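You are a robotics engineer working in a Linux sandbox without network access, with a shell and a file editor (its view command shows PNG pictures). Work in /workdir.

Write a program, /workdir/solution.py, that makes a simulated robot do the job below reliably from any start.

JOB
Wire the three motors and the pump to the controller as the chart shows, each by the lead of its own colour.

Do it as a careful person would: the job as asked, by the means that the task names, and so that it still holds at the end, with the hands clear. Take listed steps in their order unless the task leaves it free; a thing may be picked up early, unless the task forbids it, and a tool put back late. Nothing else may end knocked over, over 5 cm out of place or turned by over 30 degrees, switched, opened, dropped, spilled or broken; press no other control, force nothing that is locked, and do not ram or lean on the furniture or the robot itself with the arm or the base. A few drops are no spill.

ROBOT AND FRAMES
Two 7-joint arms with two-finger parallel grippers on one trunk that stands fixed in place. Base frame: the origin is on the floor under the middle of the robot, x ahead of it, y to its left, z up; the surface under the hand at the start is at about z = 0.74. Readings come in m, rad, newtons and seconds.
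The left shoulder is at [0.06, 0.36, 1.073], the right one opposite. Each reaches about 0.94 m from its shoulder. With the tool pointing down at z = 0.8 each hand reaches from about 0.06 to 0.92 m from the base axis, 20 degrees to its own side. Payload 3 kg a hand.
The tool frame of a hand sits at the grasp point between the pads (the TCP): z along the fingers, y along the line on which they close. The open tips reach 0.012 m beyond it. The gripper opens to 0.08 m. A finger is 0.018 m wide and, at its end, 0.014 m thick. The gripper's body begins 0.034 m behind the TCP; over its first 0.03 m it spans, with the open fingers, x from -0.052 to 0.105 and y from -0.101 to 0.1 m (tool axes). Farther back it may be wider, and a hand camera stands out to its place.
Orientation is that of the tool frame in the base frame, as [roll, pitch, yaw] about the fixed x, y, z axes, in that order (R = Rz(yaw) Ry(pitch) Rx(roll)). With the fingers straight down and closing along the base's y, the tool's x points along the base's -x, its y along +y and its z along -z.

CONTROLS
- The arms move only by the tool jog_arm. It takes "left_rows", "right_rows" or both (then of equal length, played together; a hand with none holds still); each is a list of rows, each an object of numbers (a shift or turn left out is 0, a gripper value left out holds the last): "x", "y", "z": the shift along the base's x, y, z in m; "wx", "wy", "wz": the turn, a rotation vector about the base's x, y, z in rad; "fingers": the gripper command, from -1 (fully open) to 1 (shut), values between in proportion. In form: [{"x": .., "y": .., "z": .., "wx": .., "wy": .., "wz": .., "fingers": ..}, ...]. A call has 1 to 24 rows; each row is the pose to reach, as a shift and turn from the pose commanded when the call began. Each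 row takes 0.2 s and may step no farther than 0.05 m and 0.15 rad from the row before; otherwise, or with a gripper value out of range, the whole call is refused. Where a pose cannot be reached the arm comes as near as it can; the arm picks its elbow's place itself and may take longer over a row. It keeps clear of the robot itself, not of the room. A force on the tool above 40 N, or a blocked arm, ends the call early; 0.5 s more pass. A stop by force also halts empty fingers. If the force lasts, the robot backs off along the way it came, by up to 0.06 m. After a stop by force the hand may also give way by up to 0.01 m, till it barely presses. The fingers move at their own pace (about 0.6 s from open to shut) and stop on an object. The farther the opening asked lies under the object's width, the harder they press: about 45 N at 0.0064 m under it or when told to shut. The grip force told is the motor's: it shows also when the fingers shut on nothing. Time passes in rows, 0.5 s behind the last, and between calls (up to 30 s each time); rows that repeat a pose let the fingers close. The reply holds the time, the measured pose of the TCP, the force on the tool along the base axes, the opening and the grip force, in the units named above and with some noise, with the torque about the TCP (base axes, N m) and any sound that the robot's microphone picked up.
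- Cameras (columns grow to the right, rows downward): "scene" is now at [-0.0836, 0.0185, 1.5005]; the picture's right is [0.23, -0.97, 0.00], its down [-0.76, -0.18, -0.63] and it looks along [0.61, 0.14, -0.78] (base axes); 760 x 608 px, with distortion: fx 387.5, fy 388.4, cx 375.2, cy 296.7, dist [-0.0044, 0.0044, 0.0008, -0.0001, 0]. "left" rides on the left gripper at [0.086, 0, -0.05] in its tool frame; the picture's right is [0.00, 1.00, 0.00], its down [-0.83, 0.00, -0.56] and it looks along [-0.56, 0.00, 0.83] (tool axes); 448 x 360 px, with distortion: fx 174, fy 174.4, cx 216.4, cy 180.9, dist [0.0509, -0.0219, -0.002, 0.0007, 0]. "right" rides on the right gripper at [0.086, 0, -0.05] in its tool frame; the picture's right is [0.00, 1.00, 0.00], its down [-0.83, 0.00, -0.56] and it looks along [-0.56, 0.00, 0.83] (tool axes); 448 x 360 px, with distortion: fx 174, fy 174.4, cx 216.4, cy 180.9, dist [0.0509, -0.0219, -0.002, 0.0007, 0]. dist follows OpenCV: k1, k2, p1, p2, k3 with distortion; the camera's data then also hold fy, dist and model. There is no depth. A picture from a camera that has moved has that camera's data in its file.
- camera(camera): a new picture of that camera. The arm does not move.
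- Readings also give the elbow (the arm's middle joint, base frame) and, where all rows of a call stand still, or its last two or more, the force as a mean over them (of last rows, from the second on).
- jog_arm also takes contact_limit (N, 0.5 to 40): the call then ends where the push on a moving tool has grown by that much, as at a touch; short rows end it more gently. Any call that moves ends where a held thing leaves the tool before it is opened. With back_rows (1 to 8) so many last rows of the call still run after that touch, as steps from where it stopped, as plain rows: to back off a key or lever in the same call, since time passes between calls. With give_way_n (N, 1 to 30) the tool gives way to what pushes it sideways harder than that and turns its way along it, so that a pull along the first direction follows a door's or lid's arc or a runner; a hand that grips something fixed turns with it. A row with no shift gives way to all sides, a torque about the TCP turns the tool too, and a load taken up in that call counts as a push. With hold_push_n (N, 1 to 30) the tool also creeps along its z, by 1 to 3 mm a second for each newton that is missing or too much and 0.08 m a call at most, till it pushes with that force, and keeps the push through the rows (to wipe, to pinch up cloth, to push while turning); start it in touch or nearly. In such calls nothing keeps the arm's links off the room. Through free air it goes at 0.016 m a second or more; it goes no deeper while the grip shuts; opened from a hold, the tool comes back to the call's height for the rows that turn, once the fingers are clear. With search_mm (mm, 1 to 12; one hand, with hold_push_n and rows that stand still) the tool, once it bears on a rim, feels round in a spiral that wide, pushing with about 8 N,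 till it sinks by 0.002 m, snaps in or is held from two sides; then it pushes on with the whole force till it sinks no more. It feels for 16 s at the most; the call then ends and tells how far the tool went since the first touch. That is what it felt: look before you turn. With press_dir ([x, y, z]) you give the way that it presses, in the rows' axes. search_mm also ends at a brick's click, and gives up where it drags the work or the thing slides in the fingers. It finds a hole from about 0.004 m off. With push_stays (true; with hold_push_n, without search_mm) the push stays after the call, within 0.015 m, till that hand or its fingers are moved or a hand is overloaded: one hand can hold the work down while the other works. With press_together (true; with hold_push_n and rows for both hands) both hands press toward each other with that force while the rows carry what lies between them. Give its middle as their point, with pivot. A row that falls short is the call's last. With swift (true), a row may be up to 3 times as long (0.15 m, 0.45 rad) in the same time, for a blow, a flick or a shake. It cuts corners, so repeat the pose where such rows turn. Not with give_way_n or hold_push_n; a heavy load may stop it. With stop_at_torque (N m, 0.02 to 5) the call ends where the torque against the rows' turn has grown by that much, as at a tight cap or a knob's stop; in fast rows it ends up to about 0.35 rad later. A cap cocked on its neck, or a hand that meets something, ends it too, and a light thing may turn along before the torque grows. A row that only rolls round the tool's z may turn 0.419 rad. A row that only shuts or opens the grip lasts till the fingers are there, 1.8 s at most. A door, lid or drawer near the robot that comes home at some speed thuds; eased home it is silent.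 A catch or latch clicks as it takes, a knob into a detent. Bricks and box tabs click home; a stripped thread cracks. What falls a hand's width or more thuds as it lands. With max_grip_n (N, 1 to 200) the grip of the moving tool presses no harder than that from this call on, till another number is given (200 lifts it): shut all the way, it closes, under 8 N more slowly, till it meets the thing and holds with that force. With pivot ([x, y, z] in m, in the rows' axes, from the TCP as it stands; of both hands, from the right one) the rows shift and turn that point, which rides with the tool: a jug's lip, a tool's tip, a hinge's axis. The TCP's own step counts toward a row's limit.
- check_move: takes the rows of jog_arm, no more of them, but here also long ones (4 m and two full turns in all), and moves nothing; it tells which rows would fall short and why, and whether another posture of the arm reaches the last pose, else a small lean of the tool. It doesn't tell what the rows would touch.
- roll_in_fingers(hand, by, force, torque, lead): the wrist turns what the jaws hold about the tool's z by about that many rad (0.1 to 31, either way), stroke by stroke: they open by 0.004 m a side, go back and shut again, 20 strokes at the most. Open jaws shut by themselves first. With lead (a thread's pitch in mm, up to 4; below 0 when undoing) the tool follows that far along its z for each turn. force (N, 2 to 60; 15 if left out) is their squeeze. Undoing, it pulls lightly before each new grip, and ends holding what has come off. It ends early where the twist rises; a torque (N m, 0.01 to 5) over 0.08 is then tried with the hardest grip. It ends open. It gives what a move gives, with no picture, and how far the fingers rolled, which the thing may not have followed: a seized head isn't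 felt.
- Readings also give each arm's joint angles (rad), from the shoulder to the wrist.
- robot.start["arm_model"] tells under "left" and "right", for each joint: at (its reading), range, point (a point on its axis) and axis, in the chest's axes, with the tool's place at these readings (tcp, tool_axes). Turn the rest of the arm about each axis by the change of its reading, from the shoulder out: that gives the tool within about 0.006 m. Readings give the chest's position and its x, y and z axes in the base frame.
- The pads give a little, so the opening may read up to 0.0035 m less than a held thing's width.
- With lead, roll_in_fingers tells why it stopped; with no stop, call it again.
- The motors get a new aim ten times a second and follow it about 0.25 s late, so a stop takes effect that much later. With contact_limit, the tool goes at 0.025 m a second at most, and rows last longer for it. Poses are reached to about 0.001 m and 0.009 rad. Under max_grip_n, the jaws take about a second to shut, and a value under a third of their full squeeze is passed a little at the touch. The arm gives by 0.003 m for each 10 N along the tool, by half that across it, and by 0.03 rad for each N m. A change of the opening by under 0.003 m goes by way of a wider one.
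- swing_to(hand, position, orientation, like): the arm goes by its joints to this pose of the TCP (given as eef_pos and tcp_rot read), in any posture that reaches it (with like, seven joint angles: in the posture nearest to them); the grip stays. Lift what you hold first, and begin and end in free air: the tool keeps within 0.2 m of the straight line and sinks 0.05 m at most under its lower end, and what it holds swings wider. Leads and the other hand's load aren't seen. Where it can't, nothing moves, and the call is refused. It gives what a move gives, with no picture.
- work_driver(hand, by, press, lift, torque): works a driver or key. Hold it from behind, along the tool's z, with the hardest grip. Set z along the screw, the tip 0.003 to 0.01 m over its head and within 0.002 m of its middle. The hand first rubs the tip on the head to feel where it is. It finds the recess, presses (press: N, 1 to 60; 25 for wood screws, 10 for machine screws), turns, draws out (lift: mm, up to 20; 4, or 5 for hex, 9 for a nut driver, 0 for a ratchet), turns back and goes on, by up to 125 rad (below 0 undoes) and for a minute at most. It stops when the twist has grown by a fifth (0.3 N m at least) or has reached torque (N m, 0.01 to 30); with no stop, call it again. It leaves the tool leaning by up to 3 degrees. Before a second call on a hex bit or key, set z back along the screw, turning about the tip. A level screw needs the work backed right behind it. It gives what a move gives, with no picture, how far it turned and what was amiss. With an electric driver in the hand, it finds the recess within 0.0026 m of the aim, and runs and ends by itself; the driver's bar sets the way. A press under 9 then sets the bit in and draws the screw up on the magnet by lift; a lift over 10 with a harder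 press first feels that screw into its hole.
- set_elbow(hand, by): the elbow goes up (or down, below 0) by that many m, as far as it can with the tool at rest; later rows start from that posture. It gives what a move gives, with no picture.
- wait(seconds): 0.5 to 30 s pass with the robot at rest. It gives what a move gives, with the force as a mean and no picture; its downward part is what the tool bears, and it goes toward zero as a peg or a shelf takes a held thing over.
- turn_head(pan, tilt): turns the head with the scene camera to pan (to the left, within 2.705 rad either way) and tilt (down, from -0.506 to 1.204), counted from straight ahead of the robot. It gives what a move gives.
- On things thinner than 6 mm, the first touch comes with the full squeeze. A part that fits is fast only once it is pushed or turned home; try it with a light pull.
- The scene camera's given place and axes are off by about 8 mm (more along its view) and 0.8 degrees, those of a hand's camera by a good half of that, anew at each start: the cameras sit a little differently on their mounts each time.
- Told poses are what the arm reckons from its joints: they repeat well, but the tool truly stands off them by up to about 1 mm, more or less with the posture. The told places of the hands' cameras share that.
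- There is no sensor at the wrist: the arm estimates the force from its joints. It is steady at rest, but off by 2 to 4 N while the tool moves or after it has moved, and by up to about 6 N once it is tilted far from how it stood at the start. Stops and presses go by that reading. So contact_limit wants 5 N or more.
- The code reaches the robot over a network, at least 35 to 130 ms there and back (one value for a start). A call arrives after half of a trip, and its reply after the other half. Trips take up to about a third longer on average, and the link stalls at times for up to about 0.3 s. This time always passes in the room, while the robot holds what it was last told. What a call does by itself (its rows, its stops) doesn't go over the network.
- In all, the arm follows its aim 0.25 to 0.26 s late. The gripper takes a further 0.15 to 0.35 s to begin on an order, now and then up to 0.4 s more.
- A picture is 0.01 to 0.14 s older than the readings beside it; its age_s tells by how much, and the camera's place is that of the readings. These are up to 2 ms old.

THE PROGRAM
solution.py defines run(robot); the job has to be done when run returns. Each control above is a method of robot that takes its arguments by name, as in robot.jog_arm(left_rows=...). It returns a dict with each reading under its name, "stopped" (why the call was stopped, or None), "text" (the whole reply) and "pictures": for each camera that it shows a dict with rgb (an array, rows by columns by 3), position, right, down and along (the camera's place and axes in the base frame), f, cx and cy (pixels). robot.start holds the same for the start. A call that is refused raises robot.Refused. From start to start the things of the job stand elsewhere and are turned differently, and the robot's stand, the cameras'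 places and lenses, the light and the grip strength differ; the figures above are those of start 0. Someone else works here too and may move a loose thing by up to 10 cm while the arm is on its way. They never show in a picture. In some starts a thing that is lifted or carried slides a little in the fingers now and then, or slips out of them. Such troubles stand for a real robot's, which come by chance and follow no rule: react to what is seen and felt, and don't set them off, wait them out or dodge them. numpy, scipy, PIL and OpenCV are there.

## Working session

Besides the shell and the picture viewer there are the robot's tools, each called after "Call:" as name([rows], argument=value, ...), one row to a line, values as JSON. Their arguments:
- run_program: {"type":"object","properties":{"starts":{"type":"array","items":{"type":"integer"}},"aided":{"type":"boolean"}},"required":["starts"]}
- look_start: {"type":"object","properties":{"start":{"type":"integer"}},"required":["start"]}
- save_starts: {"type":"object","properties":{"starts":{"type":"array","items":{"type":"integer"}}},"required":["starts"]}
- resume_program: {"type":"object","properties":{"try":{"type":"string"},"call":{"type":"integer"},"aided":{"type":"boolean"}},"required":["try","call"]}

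Start 0 reads:
time: 0.0
left_eef_pos: [0.4297, 0.2875, 1.1113]
left_tcp_rot: [3.141, 0.0, -3.142]
left_contact_force: [0.0, 0.0, 0.0]
left_moment: [0.0, 0.0, 0.0]
left_opening: 0.08
left_finger_force: 0.1
left_joint angles: [0.086, -0.564, 0.094, 2.513, 0.054, 1.192, 0.145]
left_elbow: [-0.0401, 0.3611, 1.3841]
right_eef_pos: [0.4068, -0.0603, 1.0578]
right_tcp_rot: [-3.14, 0.0, 3.138]
right_contact_force: [0.0, 0.0, 0.0]
right_moment: [0.0, 0.0, 0.0]
right_opening: 0.08
right_finger_force: 0.0
right_joint angles: [0.538, -0.255, 0.168, 2.382, 0.047, 1.011, 0.679]
right_elbow: [0.0521, -0.348, 1.3988]
chest position: [-0.0, -0.0001, 1.073]
chest axes: [[1.0, 0.0, 0.0], [0.0, 1.0, 0.0], [0.0, 0.0, 1.0]]
head pan, tilt: [0.227, 0.892]
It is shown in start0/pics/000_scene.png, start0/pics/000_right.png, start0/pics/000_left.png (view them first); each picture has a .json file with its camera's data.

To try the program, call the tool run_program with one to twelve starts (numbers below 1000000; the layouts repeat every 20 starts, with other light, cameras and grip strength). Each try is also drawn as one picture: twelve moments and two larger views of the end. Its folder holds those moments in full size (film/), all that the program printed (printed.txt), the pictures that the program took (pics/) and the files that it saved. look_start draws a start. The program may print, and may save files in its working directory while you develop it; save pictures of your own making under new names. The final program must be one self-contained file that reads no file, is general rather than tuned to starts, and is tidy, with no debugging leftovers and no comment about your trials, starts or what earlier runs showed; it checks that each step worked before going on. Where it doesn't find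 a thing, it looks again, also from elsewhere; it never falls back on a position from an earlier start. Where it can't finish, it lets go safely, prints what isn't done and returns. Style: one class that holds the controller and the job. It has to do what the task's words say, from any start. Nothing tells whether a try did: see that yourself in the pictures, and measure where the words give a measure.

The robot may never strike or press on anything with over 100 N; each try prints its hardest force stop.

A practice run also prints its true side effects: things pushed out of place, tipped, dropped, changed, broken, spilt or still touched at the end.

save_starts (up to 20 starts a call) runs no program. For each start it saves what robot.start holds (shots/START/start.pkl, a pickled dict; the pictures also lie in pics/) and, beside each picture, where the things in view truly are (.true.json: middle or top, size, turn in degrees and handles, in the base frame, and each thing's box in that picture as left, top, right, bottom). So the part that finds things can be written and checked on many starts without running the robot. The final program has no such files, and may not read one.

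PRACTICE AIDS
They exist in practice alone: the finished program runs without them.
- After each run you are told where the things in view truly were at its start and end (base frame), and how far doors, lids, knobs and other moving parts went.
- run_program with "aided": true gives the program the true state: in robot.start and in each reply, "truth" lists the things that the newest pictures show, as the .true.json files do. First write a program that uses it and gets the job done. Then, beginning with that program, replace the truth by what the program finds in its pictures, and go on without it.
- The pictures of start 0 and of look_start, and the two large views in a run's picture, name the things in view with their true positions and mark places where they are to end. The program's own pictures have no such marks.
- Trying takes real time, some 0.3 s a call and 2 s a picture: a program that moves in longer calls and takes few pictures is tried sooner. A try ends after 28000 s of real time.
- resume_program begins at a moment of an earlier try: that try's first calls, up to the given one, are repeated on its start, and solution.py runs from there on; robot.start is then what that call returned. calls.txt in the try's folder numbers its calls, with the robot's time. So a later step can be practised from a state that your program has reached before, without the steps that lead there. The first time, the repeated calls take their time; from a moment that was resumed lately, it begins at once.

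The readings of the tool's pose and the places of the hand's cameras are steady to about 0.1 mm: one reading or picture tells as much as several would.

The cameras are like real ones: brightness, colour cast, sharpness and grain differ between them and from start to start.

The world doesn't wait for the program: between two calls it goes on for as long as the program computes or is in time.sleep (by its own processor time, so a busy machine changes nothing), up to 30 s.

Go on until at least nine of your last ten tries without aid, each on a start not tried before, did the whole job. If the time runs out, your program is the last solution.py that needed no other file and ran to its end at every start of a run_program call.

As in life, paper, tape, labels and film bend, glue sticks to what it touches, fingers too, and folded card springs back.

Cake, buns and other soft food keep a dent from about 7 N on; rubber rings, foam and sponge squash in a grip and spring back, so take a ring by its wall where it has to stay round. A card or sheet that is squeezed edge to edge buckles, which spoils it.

```bash
cd /workdir; ls -laR . | head -50; cat start0/pics/*.json; nproc; free -g; python3 -c "import cv2, scipy, numpy; print(cv2.__version__, scipy.__version__, numpy.__version__)"
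```

```text
.:
total 16
drwxr-xr-x  4 agent agent 4096 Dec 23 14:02 .
drwxr-xr-x 22 root  root  4096 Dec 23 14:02 ..
drwxr-xr-x  2 agent agent 4096 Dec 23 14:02 pics
drwxr-xr-x  3 agent agent 4096 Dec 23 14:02 start0

./pics:
total 8
drwxr-xr-x 2 agent agent 4096 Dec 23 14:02 .
drwxr-xr-x 4 agent agent 4096 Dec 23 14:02 ..

./start0:
total 12
drwxr-xr-x 3 agent agent 4096 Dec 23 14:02 .
drwxr-xr-x 4 agent agent 4096 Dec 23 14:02 ..
drwxr-xr-x 2 agent agent 4096 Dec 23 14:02 pics

./start0/pics:
total 1128
drwxr-xr-x 2 agent agent   4096 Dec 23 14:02 .
drwxr-xr-x 3 agent agent   4096 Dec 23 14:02 ..
-rw-r--r-- 1 agent agent    274 Jan  1  1970 000_left.json
-rw-r--r-- 1 agent agent 248579 Jan  1  1970 000_left.png
-rw-r--r-- 1 agent agent    274 Jan  1  1970 000_right.json
-rw-r--r-- 1 agent agent 258938 Jan  1  1970 000_right.png
-rw-r--r-- 1 agent agent    278 Jan  1  1970 000_scene.json
-rw-r--r-- 1 agent agent 621001 Jan  1  1970 000_scene.png
{"position": [0.3424, 0.2888, 1.1614], "right": [0.0015, 1.0, 0.0002], "down": [0.8263, -0.0014, 0.5631], "along": [0.5631, -0.0007, -0.8263], "f": 174.0, "cx": 216.4, "cy": 180.9, "fy": 174.4, "dist": [0.0509, -0.0219, -0.002, 0.0007, 0], "model": "radial", "age_s": 0.081}{"position": [0.3203, -0.061, 1.1084], "right": [0.004, 1.0, -0.0016], "down": [0.8264, -0.0024, 0.5632], "along": [0.5632, -0.0036, -0.8264], "f": 174.0, "cx": 216.4, "cy": 180.9, "fy": 174.4, "dist": [0.0509, -0.0219, -0.002, 0.0007, 0], "model": "radial", "age_s": 0.086}{"position": [-0.0836, 0.0185, 1.5005], "right": [0.2252, -0.9743, 0.0], "down": [-0.7585, -0.1753, -0.6277], "along": [0.6115, 0.1413, -0.7785], "f": 387.5, "cx": 375.2, "cy": 296.7, "fy": 388.4, "dist": [-0.0044, 0.0044, 0.0008, -0.0001, 0], "model": "radial", "age_s": 0.093}2
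               total        used        free      shared  buff/cache   available
Mem:               3           0           3           0           0           3
Swap:              0           0           0
4.12.0 1.16.1 2.3.5
```

View /workdir/start0/pics/000_scene.png

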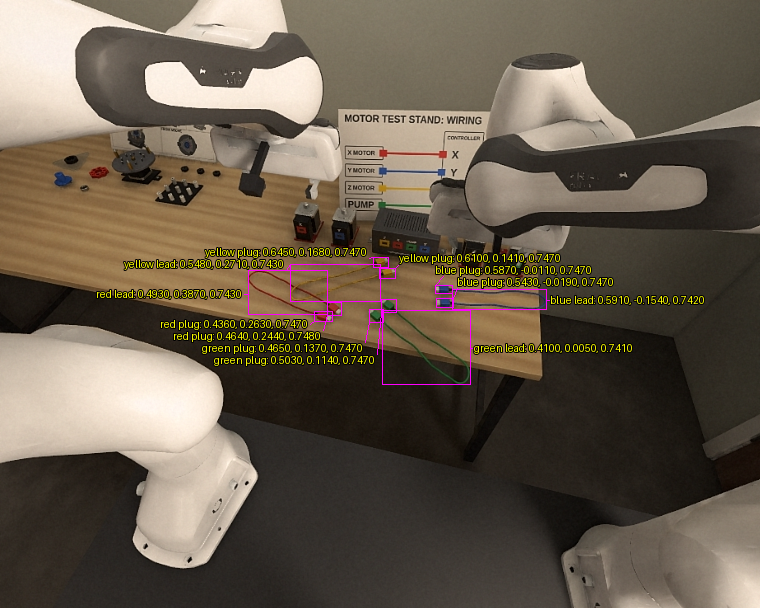

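View /workdir/start0/pics/000_right.png

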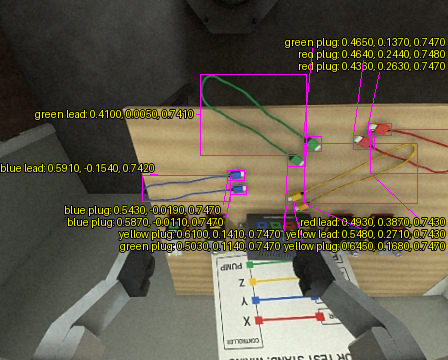

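View /workdir/start0/pics/000_left.png

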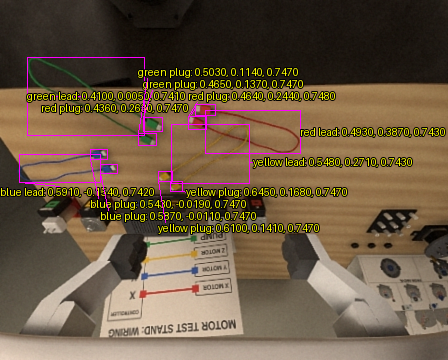

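Call:
save_starts(starts=[0,1,2,3,4,5,6,7,8,9,10,11,12,13,14,15,16,17,18,19])

```text
shots/0: start.pkl, pics/000_scene.true.json, pics/000_right.true.json, pics/000_left.true.json
shots/1: start.pkl, pics/000_scene.true.json, pics/000_right.true.json, pics/000_left.true.json
shots/2: start.pkl, pics/000_scene.true.json, pics/000_right.true.json, pics/000_left.true.json
shots/3: start.pkl, pics/000_scene.true.json, pics/000_right.true.json, pics/000_left.true.json
shots/4: start.pkl, pics/000_scene.true.json, pics/000_right.true.json, pics/000_left.true.json
shots/5: start.pkl, pics/000_scene.true.json, pics/000_right.true.json, pics/000_left.true.json
shots/6: start.pkl, pics/000_scene.true.json, pics/000_right.true.json, pics/000_left.true.json
shots/7: start.pkl, pics/000_scene.true.json, pics/000_right.true.json, pics/000_left.true.json
shots/8: start.pkl, pics/000_scene.true.json, pics/000_right.true.json, pics/000_left.true.json
shots/9: start.pkl, pics/000_scene.true.json, pics/000_right.true.json, pics/000_left.true.json
shots/10: start.pkl, pics/000_scene.true.json, pics/000_right.true.json, pics/000_left.true.json
shots/11: start.pkl, pics/000_scene.true.json, pics/000_right.true.json, pics/000_left.true.json
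shots/12: start.pkl, pics/000_scene.true.json, pics/000_right.true.json, pics/000_left.true.json
shots/13: start.pkl, pics/000_scene.true.json, pics/000_right.true.json, pics/000_left.true.json
shots/14: start.pkl, pics/000_scene.true.json, pics/000_right.true.json, pics/000_left.true.json
shots/15: start.pkl, pics/000_scene.true.json, pics/000_right.true.json, pics/000_left.true.json
shots/16: start.pkl, pics/000_scene.true.json, pics/000_right.true.json, pics/000_left.true.json
shots/17: start.pkl, pics/000_scene.true.json, pics/000_right.true.json, pics/000_left.true.json
shots/18: start.pkl, pics/000_scene.true.json, pics/000_right.true.json, pics/000_left.true.json
shots/19: start.pkl, pics/000_scene.true.json, pics/000_right.true.json, pics/000_left.true.json
```

```bash
cd /workdir; ls -R shots/0; cat shots/0/pics/000_scene.true.json; echo; cat shots/0/pics/000_left.true.json; python3 -c "
import pickle
d=pickle.load(open('shots/0/start.pkl','rb'))
for k,v in d.items():
    if k=='pictures':
        for c,p in v.items(): print(c,{a:(b if a!='rgb' else b.shape) for a,b in p.items()})
    else: print(k,':',v)
"
```

```text
shots/0:
pics
start.pkl

shots/0/pics:
000_left.json
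000_left.png
000_left.true.json
000_right.json
000_right.png
000_right.true.json
000_scene.json
000_scene.png
000_scene.true.json
{"time_s": 0.0, "things": [{"name": "red lead", "centre": [0.493, 0.387, 0.743], "corners": [[0.509, 0.492, 0.742], [0.439, 0.281, 0.747], [0.472, 0.261, 0.748], [0.54, 0.482, 0.742]], "top_z": 0.748, "box": [248, 270, 327, 314]}, {"name": "red plug", "centre": [0.436, 0.263, 0.747], "size": [0.018, 0.014, 0.042], "yaw": 170.0, "tilt": 90, "foot_top_z": [0.74, 0.754], "box": [314, 311, 332, 321]}, {"name": "red plug", "centre": [0.464, 0.244, 0.748], "size": [0.018, 0.014, 0.042], "yaw": 154.0, "tilt": 87, "foot_top_z": [0.74, 0.756], "box": [327, 302, 341, 315]}, {"name": "blue lead", "centre": [0.591, -0.154, 0.742], "corners": [[0.59, -0.03, 0.747], [0.547, -0.038, 0.747], [0.596, -0.259, 0.742], [0.624, -0.257, 0.742]], "top_z": 0.747, "box": [452, 289, 546, 309]}, {"name": "blue plug", "centre": [0.543, -0.019, 0.747], "size": [0.018, 0.014, 0.042], "yaw": 11.0, "tilt": 90, "foot_top_z": [0.74, 0.754], "box": [436, 298, 453, 307]}, {"name": "blue plug", "centre": [0.587, -0.011, 0.747], "size": [0.018, 0.014, 0.042], "yaw": 11.0, "tilt": 90, "foot_top_z": [0.74, 0.754], "box": [435, 285, 452, 293]}, {"name": "yellow lead", "centre": [0.548, 0.271, 0.743], "corners": [[0.499, 0.363, 0.747], [0.47, 0.347, 0.743], [0.6, 0.157, 0.747], [0.634, 0.183, 0.747]], "top_z": 0.747, "box": [290, 264, 380, 301]}, {"name": "yellow plug", "centre": [0.61, 0.141, 0.747], "size": [0.018, 0.014, 0.042], "yaw": -148.0, "tilt": 90, "foot_top_z": [0.74, 0.754], "box": [379, 268, 395, 278]}, {"name": "yellow plug", "centre": [0.645, 0.168, 0.747], "size": [0.018, 0.014, 0.042], "yaw": -145.0, "tilt": 90, "foot_top_z": [0.74, 0.754], "box": [373, 257, 388, 267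]}, {"name": "green lead", "centre": [0.41, 0.005, 0.741], "corners": [[0.456, 0.121, 0.747], [0.342, -0.08, 0.733], [0.374, -0.092, 0.739], [0.493, 0.098, 0.747]], "top_z": 0.747, "box": [382, 310, 470, 384]}, {"name": "green plug", "centre": [0.465, 0.137, 0.747], "size": [0.018, 0.014, 0.042], "yaw": -32.0, "tilt": 90, "foot_top_z": [0.74, 0.754], "box": [369, 309, 383, 322]}, {"name": "green plug", "centre": [0.503, 0.114, 0.747], "size": [0.018, 0.014, 0.042], "yaw": -32.0, "tilt": 90, "foot_top_z": [0.74, 0.754], "box": [381, 299, 396, 312]}]}
{"time_s": 0.0, "things": [{"name": "red lead", "centre": [0.493, 0.387, 0.743], "corners": [[0.509, 0.492, 0.742], [0.439, 0.281, 0.747], [0.472, 0.261, 0.748], [0.54, 0.482, 0.742]], "top_z": 0.748, "box": [205, 110, 300, 153]}, {"name": "red plug", "centre": [0.436, 0.263, 0.747], "size": [0.018, 0.014, 0.042], "yaw": 170.0, "tilt": 90, "foot_top_z": [0.74, 0.754], "box": [195, 104, 215, 115]}, {"name": "red plug", "centre": [0.464, 0.244, 0.748], "size": [0.018, 0.014, 0.042], "yaw": 154.0, "tilt": 87, "foot_top_z": [0.74, 0.756], "box": [188, 116, 206, 129]}, {"name": "blue lead", "centre": [0.591, -0.154, 0.742], "corners": [[0.59, -0.03, 0.747], [0.547, -0.038, 0.747], [0.596, -0.259, 0.742], [0.624, -0.257, 0.742]], "top_z": 0.747, "box": [19, 154, 100, 182]}, {"name": "blue plug", "centre": [0.543, -0.019, 0.747], "size": [0.018, 0.014, 0.042], "yaw": 11.0, "tilt": 90, "foot_top_z": [0.74, 0.754], "box": [90, 149, 107, 159]}, {"name": "blue plug", "centre": [0.587, -0.011, 0.747], "size": [0.018, 0.014, 0.042], "yaw": 11.0, "tilt": 90, "foot_top_z": [0.74, 0.754], "box": [100, 164, 117, 173]}, {"name": "yellow lead", "centre": [0.548, 0.271, 0.743], "corners": [[0.499, 0.363, 0.747], [0.47, 0.347, 0.743], [0.6, 0.157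, 0.747], [0.634, 0.183, 0.747]], "top_z": 0.747, "box": [171, 124, 249, 183]}, {"name": "yellow plug", "centre": [0.61, 0.141, 0.747], "size": [0.018, 0.014, 0.042], "yaw": -148.0, "tilt": 90, "foot_top_z": [0.74, 0.754], "box": [158, 171, 172, 181]}, {"name": "yellow plug", "centre": [0.645, 0.168, 0.747], "size": [0.018, 0.014, 0.042], "yaw": -145.0, "tilt": 90, "foot_top_z": [0.74, 0.754], "box": [170, 181, 182, 191]}, {"name": "green lead", "centre": [0.41, 0.005, 0.741], "corners": [[0.456, 0.121, 0.747], [0.342, -0.08, 0.733], [0.374, -0.092, 0.739], [0.493, 0.098, 0.747]], "top_z": 0.747, "box": [27, 57, 144, 135]}, {"name": "green plug", "centre": [0.465, 0.137, 0.747], "size": [0.018, 0.014, 0.042], "yaw": -32.0, "tilt": 90, "foot_top_z": [0.74, 0.754], "box": [143, 117, 162, 131]}, {"name": "green plug", "centre": [0.503, 0.114, 0.747], "size": [0.018, 0.014, 0.042], "yaw": -32.0, "tilt": 90, "foot_top_z": [0.74, 0.754], "box": [138, 133, 156, 145]}]}stopped : None
text : time: 0.0
left_eef_pos: [0.4297, 0.2875, 1.1113]
left_tcp_rot: [3.141, 0.0, -3.142]
left_contact_force: [0.0, 0.0, 0.0]
left_moment: [0.0, 0.0, 0.0]
left_opening: 0.08
left_finger_force: 0.1
left_joint angles: [0.086, -0.564, 0.094, 2.513, 0.054, 1.192, 0.145]
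left_elbow: [-0.0401, 0.3611, 1.3841]
right_eef_pos: [0.4068, -0.0603, 1.0578]
right_tcp_rot: [-3.14, 0.0, 3.138]
right_contact_force: [0.0, 0.0, 0.0]
right_moment: [0.0, 0.0, 0.0]
right_opening: 0.08
right_finger_force: 0.0
right_joint angles: [0.538, -0.255, 0.168, 2.382, 0.047, 1.011, 0.679]
right_elbow: [0.0521, -0.348, 1.3988]
chest position: [-0.0, -0.0001, 1.073]
chest axes: [[1.0, 0.0, 0.0], [0.0, 1.0, 0.0], [0.0, 0.0, 1.0]]
head pan, tilt: [0.227, 0.892]
time : 0.0
left_eef_pos : [0.4297, 0.2875, 1.1113]
left_tcp_rot : [3.141, 0.0, -3.142]
left_contact_force : [0.0, 0.0, 0.0]
left_moment : [0.0, 0.0, 0.0]
left_opening : 0.08
left_finger_force : 0.1
left_joint angles : [0.086, -0.564, 0.094, 2.513, 0.054, 1.192, 0.145]
left_elbow : [-0.0401, 0.3611, 1.3841]
right_eef_pos : [0.4068, -0.0603, 1.0578]
right_tcp_rot : [-3.14, 0.0, 3.138]
right_contact_force : [0.0, 0.0, 0.0]
right_moment : [0.0, 0.0, 0.0]
right_opening : 0.08
right_finger_force : 0.0
right_joint angles : [0.538, -0.255, 0.168, 2.382, 0.047, 1.011, 0.679]
right_elbow : [0.0521, -0.348, 1.3988]
chest position : [-0.0, -0.0001, 1.073]
chest axes : [[1.0, 0.0, 0.0], [0.0, 1.0, 0.0], [0.0, 0.0, 1.0]]
head pan, tilt : [0.227, 0.892]
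scene {'position': array([-0.0836,  0.0185,  1.5005]), 'right': array([ 0.2252, -0.9743,  0.    ]), 'down': array([-0.7585, -0.1753, -0.6277]), 'along': array([ 0.6115,  0.1413, -0.7785]), 'f': 387.5, 'cx': 375.2, 'cy': 296.7, 'fy': 388.4, 'dist': array([-0.0044,  0.0044,  0.0008, -0.0001,  0.    ]), 'model': 'radial', 'age_s': 0.093, 'rgb': (608, 760, 3)}
right {'position': array([ 0.3203, -0.061 ,  1.1084]), 'right': array([ 0.004 ,  1.    , -0.0016]), 'down': array([ 0.8264, -0.0024,  0.5632]), 'along': array([ 0.5632, -0.0036, -0.8264]), 'f': 174.0, 'cx': 216.4, 'cy': 180.9, 'fy': 174.4, 'dist': array([ 0.0509, -0.0219, -0.002 ,  0.0007,  0.    ]), 'model': 'radial', 'age_s': 0.086, 'rgb': (360, 448, 3)}
left {'position': array([0.3424, 0.2888, 1.1614]), 'right': array([1.5e-03, 1.0e+00, 2.0e-04]), 'down': array([ 0.8263, -0.0014,  0.5631]), 'along': array([ 5.631e-01, -7.000e-04, -8.263e-01]), 'f': 174.0, 'cx': 216.4, 'cy': 180.9, 'fy': 174.4, 'dist': array([ 0.0509, -0.0219, -0.002 ,  0.0007,  0.    ]), 'model': 'radial', 'age_s': 0.081, 'rgb': (360, 448, 3)}
arm_model : {'left': {'at': [0.0857, -0.56426, 0.09425, 2.51293, 0.05411, 1.19119, 0.14539], 'range': [[-2.86234, 2.86234], [-1.72788, 1.72788], [-2.86234, 2.86234], [0.10472, 3.03687], [-2.86234, 2.86234], [-0.57596, 3.12414], [-3.64774, 2.07694]], 'point': [[0.06, 0.36, 0.0], [0.06, 0.36, 0.0], [-0.1084, 0.3745, 0.267], [-0.0399, 0.3608, 0.3109], [0.3426, 0.3003, 0.2452], [0.3426, 0.3003, 0.2452], [0.4297, 0.2876, 0.1383]], 'axis': [[0.0, 0.0, -1.0], [0.0855, 0.9963, 0.0], [0.5329, -0.0458, -0.845], [0.1643, 0.9851, 0.0503], [-0.9191, 0.1344, 0.3704], [0.1447, 0.9895, 0.0], [-0.0002, 0.0, 1.0]], 'slides': [False, False, False, False, False, False, False], 'tcp': [0.4297, 0.2876, 0.0383], 'tool_axes': [[-1.0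, -0.0003, -0.0002], [-0.0002, 1.0, 0.0], [0.0002, 0.0, -1.0]]}, 'right': {'at': [0.53774, -0.25412, 0.16825, 2.38272, 0.04765, 1.01089, 0.67823], 'range': [[-2.86234, 2.86234], [-1.72788, 1.72788], [-2.86234, 2.86234], [0.10472, 3.03687], [-2.86234, 2.86234], [-0.57596, 3.12414], [-3.64774, 2.07694]], 'point': [[0.06, -0.36, 0.0], [0.06, -0.36, 0.0], [-0.0082, -0.4007, 0.3059], [0.0523, -0.3485, 0.3263], [0.338, -0.1149, 0.1918], [0.338, -0.1149, 0.1918], [0.4067, -0.0601, 0.0848]], 'axis': [[0.0, 0.0, 1.0], [-0.5122, 0.8589, 0.0], [-0.2159, -0.1287, 0.9679], [-0.6442, 0.7637, -0.0421], [0.6615, 0.5287, -0.5318], [-0.6252, 0.7804, -0.0018], [0.0005, -0.002, -1.0]], 'slides': [False, False, False, False, False, False, False], 'tcp': [0.4068, -0.0603, -0.0152], 'tool_axes': [[-1.0, 0.0027, -0.0005], [0.0027, 1.0, -0.002], [0.0005, -0.002, -1.0]]}}
```

```bash
cd /workdir; mkdir -p v; cat > mont.py <<'E'
import pickle,cv2,numpy as np
for g in range(4):
    ims=[]
    for s in range(g*5,g*5+5):
        d=pickle.load(open(f'shots/{s}/start.pkl','rb'))
        im=d['pictures']['scene']['rgb'][:,:,::-1].copy()
        cv2.putText(im,str(s),(10,30),0,1,(0,0,255),2)
        ims.append(im[:480])
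    ims.append(np.zeros_like(ims[0]))
    cv2.imwrite(f'v/m{g}.png',np.vstack([np.hstack(ims[0:2]),np.hstack(ims[2:4]),np.hstack(ims[4:6])]))
d=pickle.load(open(f'shots/0/start.pkl','rb'))
im=d['pictures']['scene']['rgb'][:,:,::-1]
cv2.imwrite('v/z.png',cv2.resize(im[100:400,230:570],None,fx=4,fy=4,interpolation=cv2.INTER_CUBIC))
E
python3 mont.py
```

```text
(no output)
```

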